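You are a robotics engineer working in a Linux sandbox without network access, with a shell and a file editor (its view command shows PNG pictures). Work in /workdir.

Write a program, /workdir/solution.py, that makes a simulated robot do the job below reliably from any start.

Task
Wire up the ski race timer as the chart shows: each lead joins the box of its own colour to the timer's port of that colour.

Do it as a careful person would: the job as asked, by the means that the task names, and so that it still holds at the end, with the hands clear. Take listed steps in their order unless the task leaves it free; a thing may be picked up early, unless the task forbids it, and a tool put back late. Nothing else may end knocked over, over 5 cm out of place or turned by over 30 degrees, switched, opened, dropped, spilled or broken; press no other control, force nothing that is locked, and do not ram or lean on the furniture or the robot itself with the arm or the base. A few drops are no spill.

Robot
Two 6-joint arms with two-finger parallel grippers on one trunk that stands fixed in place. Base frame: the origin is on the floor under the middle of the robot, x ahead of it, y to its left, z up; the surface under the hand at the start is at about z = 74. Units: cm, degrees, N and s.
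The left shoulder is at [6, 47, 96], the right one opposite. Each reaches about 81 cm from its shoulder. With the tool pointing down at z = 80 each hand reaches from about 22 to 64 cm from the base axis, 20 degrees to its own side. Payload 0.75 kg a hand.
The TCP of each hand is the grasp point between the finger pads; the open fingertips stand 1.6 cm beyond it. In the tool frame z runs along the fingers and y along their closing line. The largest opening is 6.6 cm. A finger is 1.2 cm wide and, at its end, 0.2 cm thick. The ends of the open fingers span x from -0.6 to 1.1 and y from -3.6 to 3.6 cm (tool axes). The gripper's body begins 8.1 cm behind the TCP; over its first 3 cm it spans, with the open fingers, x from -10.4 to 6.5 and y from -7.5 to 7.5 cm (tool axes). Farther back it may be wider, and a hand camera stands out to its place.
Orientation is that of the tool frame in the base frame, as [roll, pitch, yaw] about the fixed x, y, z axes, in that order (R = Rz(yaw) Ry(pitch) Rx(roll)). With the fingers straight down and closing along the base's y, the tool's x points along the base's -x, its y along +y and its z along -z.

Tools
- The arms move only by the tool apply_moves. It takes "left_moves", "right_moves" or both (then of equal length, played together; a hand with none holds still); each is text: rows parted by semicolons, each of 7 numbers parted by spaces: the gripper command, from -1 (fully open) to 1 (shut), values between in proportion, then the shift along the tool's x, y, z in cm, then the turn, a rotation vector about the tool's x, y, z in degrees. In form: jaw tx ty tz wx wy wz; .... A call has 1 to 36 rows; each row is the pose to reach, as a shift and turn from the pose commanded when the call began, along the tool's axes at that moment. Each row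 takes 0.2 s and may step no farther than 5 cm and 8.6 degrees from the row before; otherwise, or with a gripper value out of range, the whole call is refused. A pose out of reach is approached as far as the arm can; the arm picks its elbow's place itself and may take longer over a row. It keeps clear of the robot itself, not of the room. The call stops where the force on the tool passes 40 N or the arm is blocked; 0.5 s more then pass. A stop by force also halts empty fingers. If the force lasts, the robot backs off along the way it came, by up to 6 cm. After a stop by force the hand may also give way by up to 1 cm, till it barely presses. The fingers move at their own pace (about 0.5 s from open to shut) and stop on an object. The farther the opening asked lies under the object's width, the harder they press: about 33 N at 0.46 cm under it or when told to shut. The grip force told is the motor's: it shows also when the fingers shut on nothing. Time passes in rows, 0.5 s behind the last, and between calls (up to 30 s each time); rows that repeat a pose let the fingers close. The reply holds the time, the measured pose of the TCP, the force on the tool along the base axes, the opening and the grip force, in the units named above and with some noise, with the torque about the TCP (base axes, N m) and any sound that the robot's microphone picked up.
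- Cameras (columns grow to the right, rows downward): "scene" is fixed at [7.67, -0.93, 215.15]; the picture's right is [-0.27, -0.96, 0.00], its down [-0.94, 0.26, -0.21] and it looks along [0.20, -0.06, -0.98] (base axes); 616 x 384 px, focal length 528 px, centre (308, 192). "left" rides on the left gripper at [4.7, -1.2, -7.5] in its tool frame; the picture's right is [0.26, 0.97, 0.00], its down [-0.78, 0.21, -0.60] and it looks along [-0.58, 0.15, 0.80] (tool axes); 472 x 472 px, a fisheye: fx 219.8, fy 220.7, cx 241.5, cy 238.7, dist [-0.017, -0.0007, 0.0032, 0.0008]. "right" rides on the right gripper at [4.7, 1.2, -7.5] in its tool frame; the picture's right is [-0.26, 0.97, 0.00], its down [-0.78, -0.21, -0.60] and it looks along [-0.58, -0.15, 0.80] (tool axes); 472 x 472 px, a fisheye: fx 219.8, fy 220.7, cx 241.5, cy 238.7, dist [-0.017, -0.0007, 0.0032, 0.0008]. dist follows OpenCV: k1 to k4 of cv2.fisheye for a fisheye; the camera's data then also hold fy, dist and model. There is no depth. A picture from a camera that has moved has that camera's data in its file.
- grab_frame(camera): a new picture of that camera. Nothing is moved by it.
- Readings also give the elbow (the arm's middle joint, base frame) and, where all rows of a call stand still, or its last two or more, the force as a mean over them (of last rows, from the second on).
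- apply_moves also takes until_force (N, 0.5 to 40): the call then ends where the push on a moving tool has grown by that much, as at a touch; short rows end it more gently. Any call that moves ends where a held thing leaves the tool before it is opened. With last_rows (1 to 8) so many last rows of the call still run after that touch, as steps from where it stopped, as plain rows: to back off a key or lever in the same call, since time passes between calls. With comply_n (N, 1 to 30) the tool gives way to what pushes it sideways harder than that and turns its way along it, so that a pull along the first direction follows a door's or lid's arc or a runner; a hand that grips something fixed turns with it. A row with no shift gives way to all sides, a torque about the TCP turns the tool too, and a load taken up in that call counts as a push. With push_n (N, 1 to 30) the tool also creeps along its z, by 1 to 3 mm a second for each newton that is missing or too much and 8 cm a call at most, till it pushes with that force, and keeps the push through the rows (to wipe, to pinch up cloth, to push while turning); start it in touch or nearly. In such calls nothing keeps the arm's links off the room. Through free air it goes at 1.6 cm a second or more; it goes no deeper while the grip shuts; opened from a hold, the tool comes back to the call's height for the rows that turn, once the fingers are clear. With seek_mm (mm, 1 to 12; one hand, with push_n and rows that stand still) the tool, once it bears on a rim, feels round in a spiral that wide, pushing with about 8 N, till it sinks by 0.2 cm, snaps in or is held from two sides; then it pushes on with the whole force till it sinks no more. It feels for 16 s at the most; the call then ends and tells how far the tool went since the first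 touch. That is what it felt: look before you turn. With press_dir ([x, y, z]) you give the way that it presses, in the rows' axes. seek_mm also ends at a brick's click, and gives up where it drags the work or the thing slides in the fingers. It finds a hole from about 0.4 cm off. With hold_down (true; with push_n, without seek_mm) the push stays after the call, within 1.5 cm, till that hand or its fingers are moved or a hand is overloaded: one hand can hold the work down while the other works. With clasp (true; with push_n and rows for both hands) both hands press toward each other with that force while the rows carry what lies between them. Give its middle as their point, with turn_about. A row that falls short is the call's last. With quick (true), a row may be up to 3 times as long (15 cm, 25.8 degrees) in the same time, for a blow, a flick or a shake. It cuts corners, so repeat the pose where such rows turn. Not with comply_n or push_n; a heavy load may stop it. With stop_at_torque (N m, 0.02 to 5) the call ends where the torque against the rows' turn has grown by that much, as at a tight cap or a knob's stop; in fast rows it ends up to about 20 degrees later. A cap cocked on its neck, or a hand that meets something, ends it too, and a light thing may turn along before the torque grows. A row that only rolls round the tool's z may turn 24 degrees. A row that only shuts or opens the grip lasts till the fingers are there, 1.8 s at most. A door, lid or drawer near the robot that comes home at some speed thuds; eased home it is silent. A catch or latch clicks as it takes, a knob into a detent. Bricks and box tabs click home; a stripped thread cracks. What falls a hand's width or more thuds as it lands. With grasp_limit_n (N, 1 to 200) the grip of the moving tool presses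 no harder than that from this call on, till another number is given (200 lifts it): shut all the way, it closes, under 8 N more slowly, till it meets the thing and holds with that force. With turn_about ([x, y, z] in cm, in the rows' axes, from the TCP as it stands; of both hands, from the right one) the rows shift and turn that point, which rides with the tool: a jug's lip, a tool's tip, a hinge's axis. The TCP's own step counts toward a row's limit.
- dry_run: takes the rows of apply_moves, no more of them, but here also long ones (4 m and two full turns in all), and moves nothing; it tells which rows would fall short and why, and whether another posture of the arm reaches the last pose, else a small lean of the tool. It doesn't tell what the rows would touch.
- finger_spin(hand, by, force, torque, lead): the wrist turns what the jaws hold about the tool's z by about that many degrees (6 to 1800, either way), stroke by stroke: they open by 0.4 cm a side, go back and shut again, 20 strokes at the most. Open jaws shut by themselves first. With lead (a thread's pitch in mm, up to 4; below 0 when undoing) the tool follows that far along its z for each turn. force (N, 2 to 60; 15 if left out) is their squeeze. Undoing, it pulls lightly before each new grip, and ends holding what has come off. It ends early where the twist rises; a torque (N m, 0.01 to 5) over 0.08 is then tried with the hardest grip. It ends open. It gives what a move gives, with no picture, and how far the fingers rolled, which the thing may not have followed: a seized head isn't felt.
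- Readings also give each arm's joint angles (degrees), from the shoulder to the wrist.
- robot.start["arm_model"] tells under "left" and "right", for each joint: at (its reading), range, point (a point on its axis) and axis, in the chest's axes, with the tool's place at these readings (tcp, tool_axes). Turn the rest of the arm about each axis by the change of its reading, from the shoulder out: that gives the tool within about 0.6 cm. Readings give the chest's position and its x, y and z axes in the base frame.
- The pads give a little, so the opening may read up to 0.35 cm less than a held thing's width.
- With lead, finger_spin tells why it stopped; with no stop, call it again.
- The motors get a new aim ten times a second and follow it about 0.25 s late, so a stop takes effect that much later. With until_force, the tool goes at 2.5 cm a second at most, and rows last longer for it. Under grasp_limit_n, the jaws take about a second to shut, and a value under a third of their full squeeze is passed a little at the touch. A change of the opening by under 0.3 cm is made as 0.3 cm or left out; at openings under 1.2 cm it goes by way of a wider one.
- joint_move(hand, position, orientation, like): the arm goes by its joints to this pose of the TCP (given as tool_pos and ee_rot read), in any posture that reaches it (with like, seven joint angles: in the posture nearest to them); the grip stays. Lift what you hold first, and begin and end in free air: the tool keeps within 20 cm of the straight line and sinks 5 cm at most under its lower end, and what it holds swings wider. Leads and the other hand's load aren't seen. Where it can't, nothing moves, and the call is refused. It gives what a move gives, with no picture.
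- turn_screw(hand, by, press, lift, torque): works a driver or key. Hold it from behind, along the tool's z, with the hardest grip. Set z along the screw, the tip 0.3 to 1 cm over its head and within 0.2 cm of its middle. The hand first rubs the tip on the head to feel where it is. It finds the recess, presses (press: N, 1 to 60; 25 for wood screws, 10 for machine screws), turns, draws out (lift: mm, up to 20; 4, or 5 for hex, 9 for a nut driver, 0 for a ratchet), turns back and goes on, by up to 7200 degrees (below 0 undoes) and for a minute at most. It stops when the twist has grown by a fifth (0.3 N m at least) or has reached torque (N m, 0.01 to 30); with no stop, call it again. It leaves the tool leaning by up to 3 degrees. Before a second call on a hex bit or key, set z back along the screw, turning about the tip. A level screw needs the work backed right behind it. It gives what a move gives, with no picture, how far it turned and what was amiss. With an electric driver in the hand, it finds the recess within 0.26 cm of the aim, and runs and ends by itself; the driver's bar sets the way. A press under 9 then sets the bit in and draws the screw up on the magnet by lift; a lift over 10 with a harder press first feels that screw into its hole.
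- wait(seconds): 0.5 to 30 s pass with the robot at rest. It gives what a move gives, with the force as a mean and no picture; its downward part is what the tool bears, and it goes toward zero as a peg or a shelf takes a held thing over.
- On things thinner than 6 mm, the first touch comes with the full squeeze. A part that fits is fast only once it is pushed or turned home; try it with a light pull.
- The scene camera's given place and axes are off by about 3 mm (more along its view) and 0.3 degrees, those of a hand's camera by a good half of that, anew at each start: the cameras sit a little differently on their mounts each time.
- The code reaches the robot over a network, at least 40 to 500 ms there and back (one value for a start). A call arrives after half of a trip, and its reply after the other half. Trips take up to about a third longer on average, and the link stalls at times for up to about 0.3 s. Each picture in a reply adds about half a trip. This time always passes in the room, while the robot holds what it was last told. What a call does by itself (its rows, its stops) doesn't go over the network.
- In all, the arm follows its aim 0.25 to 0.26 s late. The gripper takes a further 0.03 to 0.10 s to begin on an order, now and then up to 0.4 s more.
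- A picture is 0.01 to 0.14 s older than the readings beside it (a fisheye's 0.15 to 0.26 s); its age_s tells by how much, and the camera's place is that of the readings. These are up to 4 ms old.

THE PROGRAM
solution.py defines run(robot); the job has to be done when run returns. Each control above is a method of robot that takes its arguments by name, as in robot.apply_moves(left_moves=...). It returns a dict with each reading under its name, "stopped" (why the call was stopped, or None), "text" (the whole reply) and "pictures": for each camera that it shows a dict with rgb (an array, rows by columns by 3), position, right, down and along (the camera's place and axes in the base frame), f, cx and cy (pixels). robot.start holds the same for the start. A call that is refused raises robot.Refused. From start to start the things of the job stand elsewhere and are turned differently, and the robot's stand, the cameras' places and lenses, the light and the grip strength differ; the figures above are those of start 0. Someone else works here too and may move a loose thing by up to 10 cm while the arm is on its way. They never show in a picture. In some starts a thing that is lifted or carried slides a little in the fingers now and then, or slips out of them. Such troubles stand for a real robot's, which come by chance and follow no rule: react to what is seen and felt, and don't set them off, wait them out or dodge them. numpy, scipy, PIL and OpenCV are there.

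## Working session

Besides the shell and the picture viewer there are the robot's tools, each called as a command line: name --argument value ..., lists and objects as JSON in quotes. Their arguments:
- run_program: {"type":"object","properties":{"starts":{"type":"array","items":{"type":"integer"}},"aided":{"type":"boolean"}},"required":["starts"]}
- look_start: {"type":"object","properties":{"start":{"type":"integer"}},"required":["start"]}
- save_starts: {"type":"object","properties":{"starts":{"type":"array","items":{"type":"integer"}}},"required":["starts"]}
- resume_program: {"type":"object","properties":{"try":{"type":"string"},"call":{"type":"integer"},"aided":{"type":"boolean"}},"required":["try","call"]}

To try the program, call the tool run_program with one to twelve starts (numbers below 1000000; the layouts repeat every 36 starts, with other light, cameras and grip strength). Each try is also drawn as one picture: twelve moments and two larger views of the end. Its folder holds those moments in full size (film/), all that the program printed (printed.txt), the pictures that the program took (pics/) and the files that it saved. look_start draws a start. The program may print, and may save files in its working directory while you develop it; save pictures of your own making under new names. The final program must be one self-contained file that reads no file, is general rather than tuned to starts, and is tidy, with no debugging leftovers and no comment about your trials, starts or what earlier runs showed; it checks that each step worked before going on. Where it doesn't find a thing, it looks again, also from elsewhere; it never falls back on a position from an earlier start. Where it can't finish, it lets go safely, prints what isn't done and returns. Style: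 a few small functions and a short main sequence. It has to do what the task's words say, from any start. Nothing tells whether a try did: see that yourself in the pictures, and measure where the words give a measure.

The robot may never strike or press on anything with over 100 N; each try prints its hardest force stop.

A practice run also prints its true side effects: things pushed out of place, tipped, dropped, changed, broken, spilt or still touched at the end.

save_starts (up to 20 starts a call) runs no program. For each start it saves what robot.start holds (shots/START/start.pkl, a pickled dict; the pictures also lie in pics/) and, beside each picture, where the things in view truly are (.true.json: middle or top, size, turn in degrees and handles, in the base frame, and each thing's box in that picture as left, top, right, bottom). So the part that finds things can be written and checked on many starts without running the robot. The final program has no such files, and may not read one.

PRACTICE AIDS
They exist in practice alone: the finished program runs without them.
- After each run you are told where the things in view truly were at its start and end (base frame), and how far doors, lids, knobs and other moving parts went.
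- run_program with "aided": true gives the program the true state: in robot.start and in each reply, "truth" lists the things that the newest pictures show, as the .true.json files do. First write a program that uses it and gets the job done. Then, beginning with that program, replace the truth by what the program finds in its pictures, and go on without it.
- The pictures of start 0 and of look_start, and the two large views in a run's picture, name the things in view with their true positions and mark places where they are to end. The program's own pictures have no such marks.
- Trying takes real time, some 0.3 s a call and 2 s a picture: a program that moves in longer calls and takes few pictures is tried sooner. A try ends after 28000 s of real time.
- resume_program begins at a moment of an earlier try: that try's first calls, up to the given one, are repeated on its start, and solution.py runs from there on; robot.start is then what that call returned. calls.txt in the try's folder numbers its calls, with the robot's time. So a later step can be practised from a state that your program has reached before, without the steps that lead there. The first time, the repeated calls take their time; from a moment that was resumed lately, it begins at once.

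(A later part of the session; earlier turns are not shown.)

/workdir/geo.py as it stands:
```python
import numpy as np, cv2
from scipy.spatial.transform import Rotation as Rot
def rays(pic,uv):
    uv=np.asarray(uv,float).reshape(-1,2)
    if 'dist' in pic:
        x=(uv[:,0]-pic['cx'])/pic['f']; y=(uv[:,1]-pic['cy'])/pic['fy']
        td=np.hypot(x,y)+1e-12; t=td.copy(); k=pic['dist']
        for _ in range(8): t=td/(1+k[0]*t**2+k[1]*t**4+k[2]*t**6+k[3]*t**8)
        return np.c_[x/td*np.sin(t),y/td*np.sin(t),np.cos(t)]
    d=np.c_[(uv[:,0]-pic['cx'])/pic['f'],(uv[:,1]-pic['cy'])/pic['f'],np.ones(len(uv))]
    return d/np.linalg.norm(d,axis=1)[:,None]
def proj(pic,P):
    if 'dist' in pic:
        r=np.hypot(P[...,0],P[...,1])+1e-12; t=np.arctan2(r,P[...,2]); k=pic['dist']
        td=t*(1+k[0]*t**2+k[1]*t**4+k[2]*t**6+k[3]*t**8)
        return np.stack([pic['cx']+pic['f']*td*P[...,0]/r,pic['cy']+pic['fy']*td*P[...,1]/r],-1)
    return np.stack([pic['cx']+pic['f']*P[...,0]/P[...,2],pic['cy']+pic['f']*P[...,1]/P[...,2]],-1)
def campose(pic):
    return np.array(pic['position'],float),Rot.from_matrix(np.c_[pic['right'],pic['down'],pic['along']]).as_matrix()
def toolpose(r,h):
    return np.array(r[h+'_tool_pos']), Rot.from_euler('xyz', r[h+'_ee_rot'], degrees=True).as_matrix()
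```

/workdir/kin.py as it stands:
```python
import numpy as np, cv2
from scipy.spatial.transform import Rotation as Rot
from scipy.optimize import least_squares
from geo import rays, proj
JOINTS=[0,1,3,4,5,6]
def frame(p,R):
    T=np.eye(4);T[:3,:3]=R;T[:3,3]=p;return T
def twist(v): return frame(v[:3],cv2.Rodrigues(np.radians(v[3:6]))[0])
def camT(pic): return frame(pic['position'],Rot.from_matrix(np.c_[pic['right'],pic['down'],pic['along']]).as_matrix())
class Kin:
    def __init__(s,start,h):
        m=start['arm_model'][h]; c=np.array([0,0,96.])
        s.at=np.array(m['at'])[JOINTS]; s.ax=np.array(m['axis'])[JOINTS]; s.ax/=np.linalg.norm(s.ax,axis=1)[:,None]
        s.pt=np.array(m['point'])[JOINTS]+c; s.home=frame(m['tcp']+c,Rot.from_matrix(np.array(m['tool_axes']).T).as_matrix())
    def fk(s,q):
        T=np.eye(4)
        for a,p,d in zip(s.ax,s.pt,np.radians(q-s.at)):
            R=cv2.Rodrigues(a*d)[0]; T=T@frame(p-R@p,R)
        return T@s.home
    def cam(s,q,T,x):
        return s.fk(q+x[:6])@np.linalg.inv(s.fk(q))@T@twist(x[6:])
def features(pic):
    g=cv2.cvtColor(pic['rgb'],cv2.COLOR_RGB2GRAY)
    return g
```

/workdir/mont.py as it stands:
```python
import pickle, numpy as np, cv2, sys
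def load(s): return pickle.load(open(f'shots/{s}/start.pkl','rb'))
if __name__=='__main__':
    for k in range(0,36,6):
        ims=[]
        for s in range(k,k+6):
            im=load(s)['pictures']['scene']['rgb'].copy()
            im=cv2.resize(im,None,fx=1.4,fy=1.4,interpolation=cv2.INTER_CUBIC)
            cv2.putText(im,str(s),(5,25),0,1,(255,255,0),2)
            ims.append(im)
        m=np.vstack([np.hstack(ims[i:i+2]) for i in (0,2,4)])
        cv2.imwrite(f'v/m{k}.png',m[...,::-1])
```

View /workdir/v/a.png

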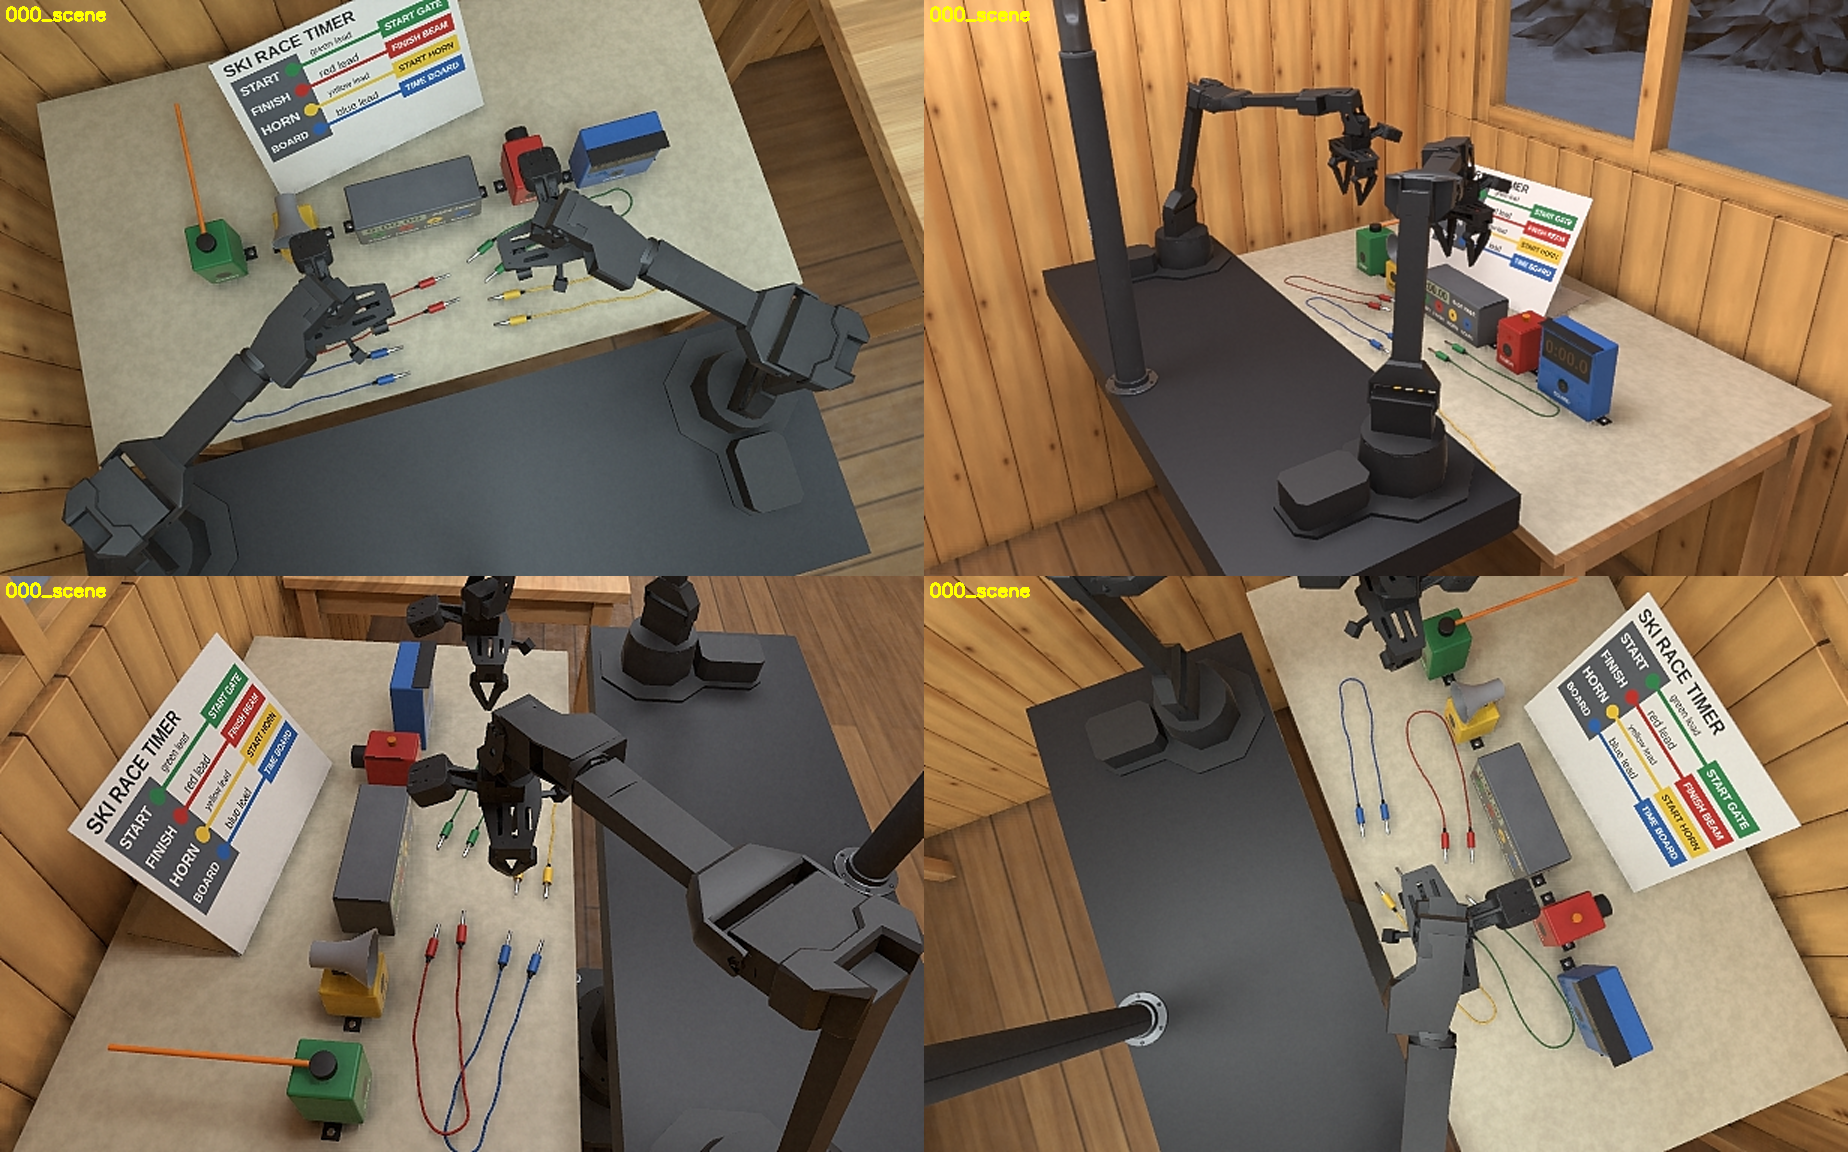

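```bash
cd /workdir; cat > tri.py <<'E'
from kin import *
from mont import load
np.set_printoptions(precision=2,suppress=True,linewidth=160)
def tri(obs):
    A=np.zeros((3,3));b=np.zeros(3)
    for T,pic,uv in obs:
        d=T[:3,:3]@rays(pic,uv)[0];P=np.eye(3)-np.outer(d,d);A+=P;b+=P@T[:3,3]
    return np.linalg.solve(A,b)
def ob(s,uv):
    p=load(s)['pictures']['scene'];return camT(p),p,uv
if __name__=='__main__':
    print(tri([ob(3,(398,329)),ob(28,(393,35))]))
    T,p,uv=ob(3,(397,345));d=T[:3,:3]@rays(p,uv)[0];print(T[:3,3]+d*(-58-T[1,3])/d[1])
    T,p,uv=ob(14,(211,38));d=T[:3,:3]@rays(p,uv)[0];print(T[:3,3]+d*(83.3-T[2,3])/d[2])
E
python3 tri.py
cat > ortho.py <<'E'
import sys,pickle
from kin import *
def loadrun(run):
    start,LOG=pickle.load(open(run+'/log.pkl','rb'))
    LOG=[l for l in LOG if l[0]!='scene']
    K={h:Kin(start,h) for h in ('left','right')};x=pickle.load(open(run+'/cal.pkl','rb'))
    return [(K[l[0]].cam(np.array(l[1][l[0]+'_joint angles'])[JOINTS],camT(l[2]['pictures'][l[0]]),x[:12] if l[0]=='left' else x[12:]),l[2]['pictures'][l[0]],l[0]) for l in LOG]
def sample(T,pic,P):
    uv=proj(pic,(P-T[:3,3])@T[:3,:3]).astype(np.float32)
    return cv2.remap(pic['rgb'],uv[...,0],uv[...,1],cv2.INTER_CUBIC),uv
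def masks(V):
    return {h:cv2.erode((np.percentile([cv2.GaussianBlur(v[1]['rgb'],(0,0),1.5).max(2) for v in V if v[2]==h],85,axis=0)>95).astype(np.uint8),np.ones((7,7))) for h in ('left','right')}
def mosaic(V,P,M,n=7,normal=None):
    S=[];W=[]
    for T,pic,h in V:
        im,uv=sample(T,pic,P);ok=cv2.remap(M[h],uv[...,0],uv[...,1],cv2.INTER_NEAREST)
        d=T[:3,3]-P;L=np.linalg.norm(d,axis=-1)
        S.append(im);W.append(ok*np.maximum(d@normal,0)/L**2)
    S=np.array(S);W=np.array(W);k=np.argsort(-W,0)[:n]
    return np.median(np.take_along_axis(S,k[...,None],0),0).astype(np.uint8)
if __name__=='__main__':
    V=loadrun(sys.argv[1]);M=masks(V)
    ims=[]
    for z in (74,74.75):
        x,y=np.meshgrid(np.arange(66,20,-.06),np.arange(50,-50,-.06),indexing='ij')
        ims.append(mosaic(V[::2],np.stack([x,y,x*0+z],-1),M,5,np.array([0,0,1.])))
    cv2.imwrite('v/a.png',np.vstack(ims)[...,::-1])
E
python3 ortho.py runs/005_start2
```

```text
[ 18.1  -60.28  83.9 ]
[ 20.6  -58.    76.61]
[17.63 60.24 83.3 ]
```

View /workdir/v/a.png

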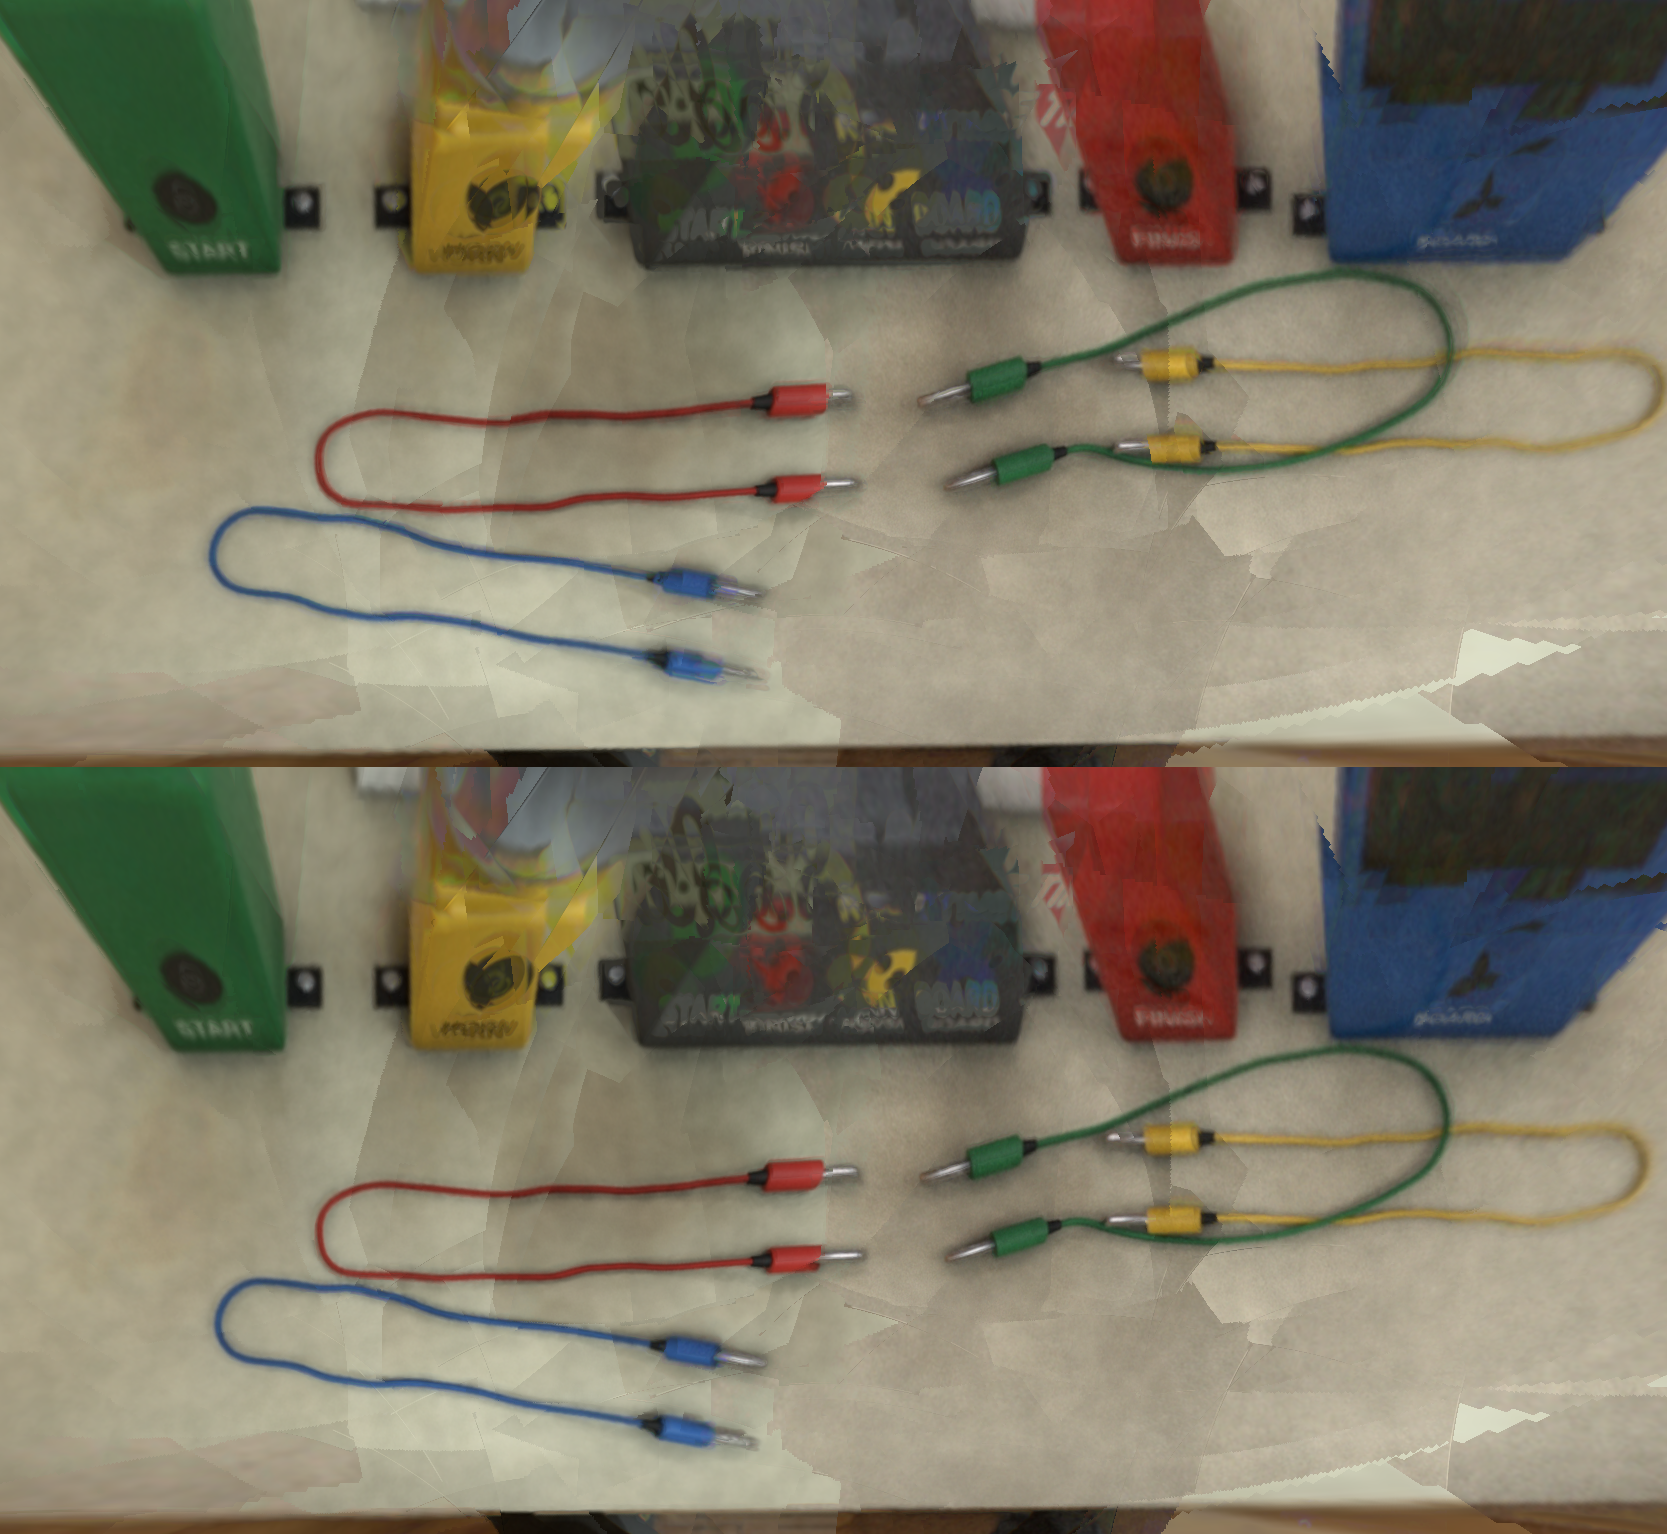

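```bash
cd /workdir; cat > face.py <<'E'
from ortho import *
V=loadrun(sys.argv[1]);M=masks(V)
x0,yaw=float(sys.argv[2]),np.radians(float(sys.argv[3]))
n=np.array([np.cos(yaw),np.sin(yaw),0]);l=np.array([-n[1],n[0],0])
ims=[]
for a,b in ((45,10),(15,-20),(-12,-47)):
    z,y=np.meshgrid(np.arange(92,73,-.025),np.arange(a,b,-.025),indexing='ij')
    P=np.array([x0,0,0])+y[...,None]*l+z[...,None]*np.array([0,0,1])
    cen=P[400,700]
    Vs=sorted(V,key=lambda v:np.linalg.norm(v[0][:3,3]-cen))[:16]
    im=mosaic(Vs,P,M,5,-n)
    for zz in range(74,92): cv2.line(im,(0,int((92-zz)*40)),(12,int((92-zz)*40)),(255,255,0),1);cv2.putText(im,str(zz),(14,int((92-zz)*40)+4),0,.4,(255,255,0))
    for yy in range(b,a): cv2.line(im,(int((a-yy)*40),748),(int((a-yy)*40),760),(255,255,0),1);cv2.putText(im,str(yy),(int((a-yy)*40)-10,745),0,.4,(255,255,0))
    ims.append(im[100:])
cv2.imwrite('v/a.png',np.vstack(ims)[...,::-1])
E
python3 face.py runs/005_start2 50.0 0.55
```

```text
(no output)
```

View /workdir/v/a.png

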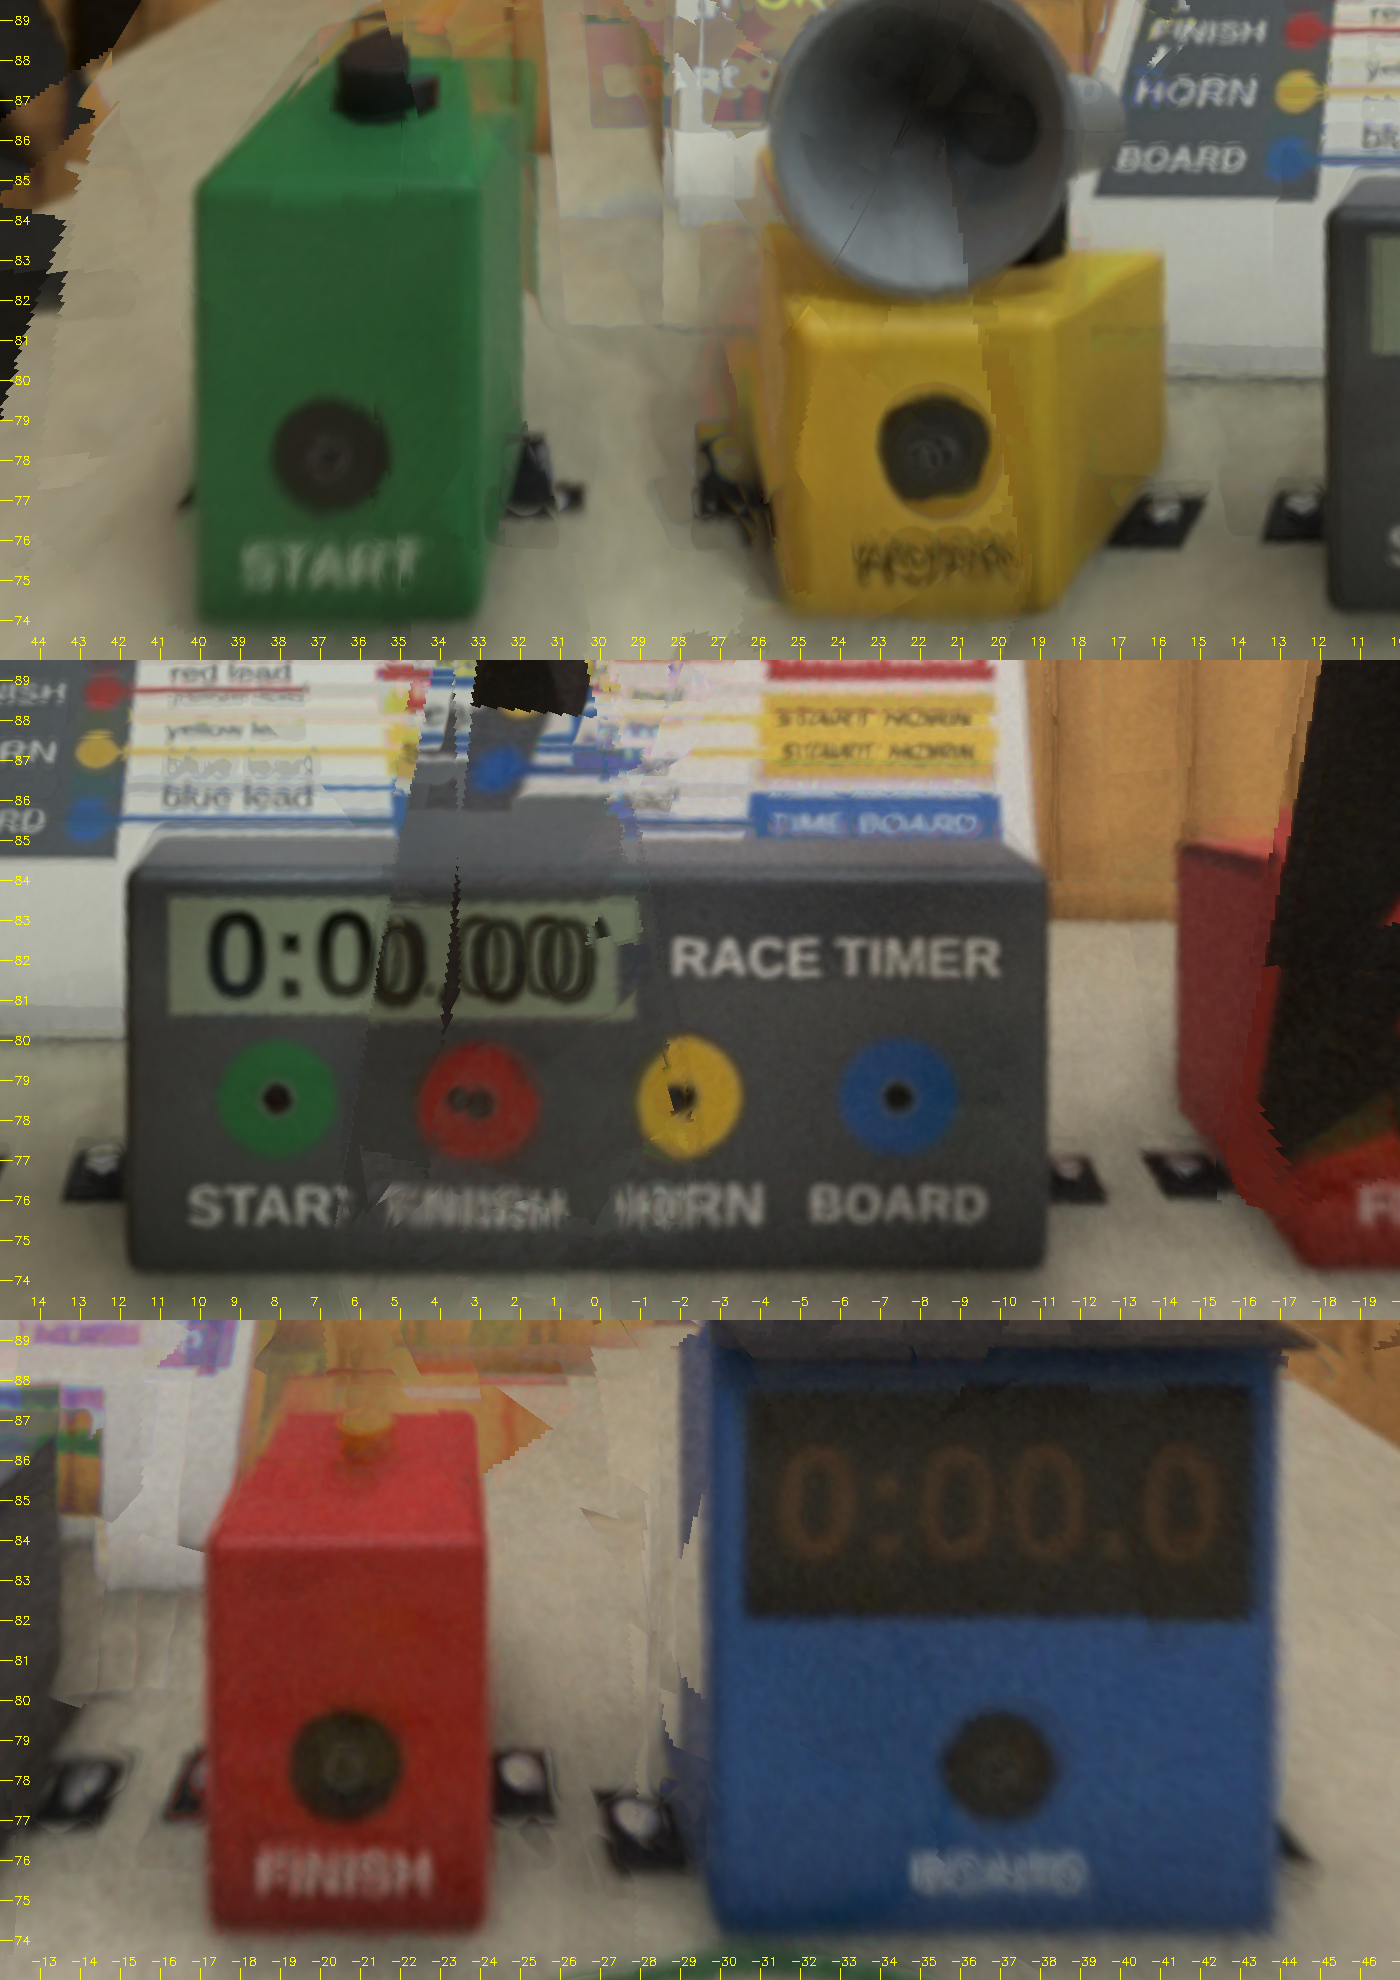

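```bash
cd /workdir; cat > sceneortho.py <<'E'
from ortho import *
from mont import load
ims=[]
for s in (2,4,5,9,10,11,12,15,19,21,23,25,26,27,31,33,34,18):
    p=load(s)['pictures']['scene']
    x,y=np.meshgrid(np.arange(68,40,-.14),np.arange(60,-60,-.14),indexing='ij')
    im=sample(camT(p),p,np.stack([x,y,x*0+74],-1))[0]
    for xx in (45,50,55,60): cv2.line(im,(0,int((68-xx)/.14)),(15,int((68-xx)/.14)),(0,255,255));cv2.putText(im,str(xx),(16,int((68-xx)/.14)+4),0,.4,(0,255,255))
    for yy in range(-50,51,10): cv2.putText(im,str(yy),(int((60-yy)/.14)-5,195),0,.4,(0,255,255))
    cv2.putText(im,str(s),(5,20),0,.7,(255,255,0),2)
    ims.append(im)
cv2.imwrite('v/a.png',np.vstack([np.hstack(ims[i:i+2]) for i in range(0,18,2)])[...,::-1])
E
python3 sceneortho.py
```

```text
(no output)
```

View /workdir/v/a.png

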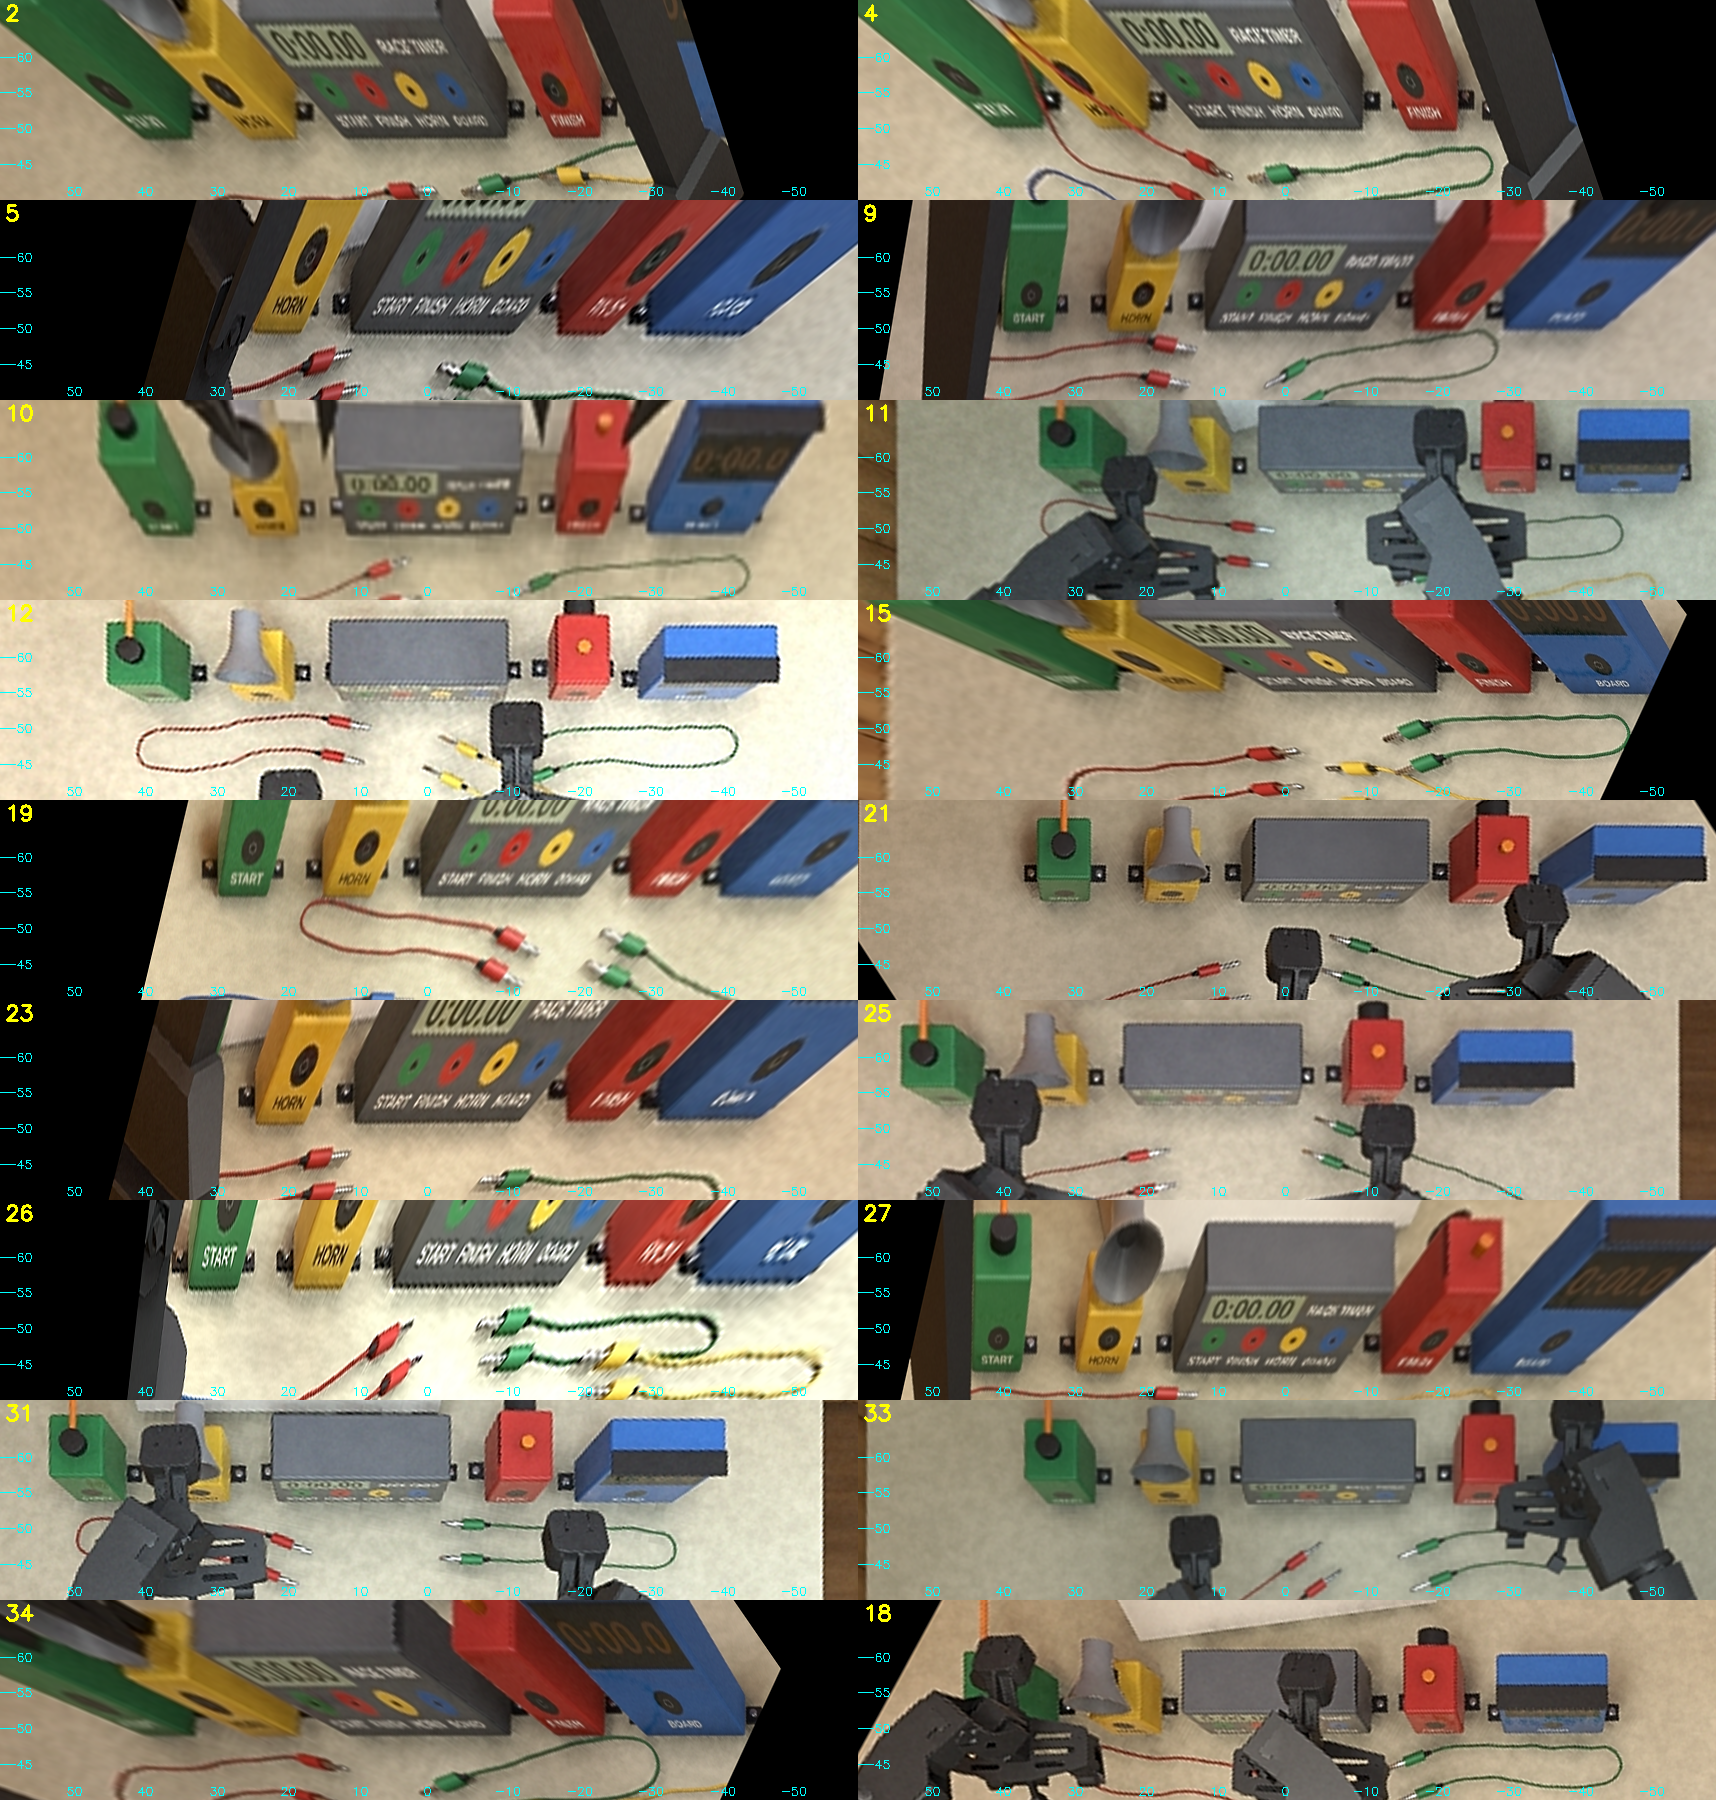

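```bash
cd /workdir; cat > m3.py <<'E'
from mont import *
ims=[]
for s in range(36):
    for h in ('left','right'):
        im=load(s)['pictures'][h]['rgb'][::-1,::-1][170:410,130:350].copy()
        cv2.putText(im,str(s)+h[0],(5,20),0,.6,(0,255,255),2)
        ims.append(im)
cv2.imwrite('v/a.png',np.vstack([np.hstack(ims[i:i+9]) for i in range(0,72,9)])[...,::-1])
E
python3 m3.py
```

```text
(no output)
```

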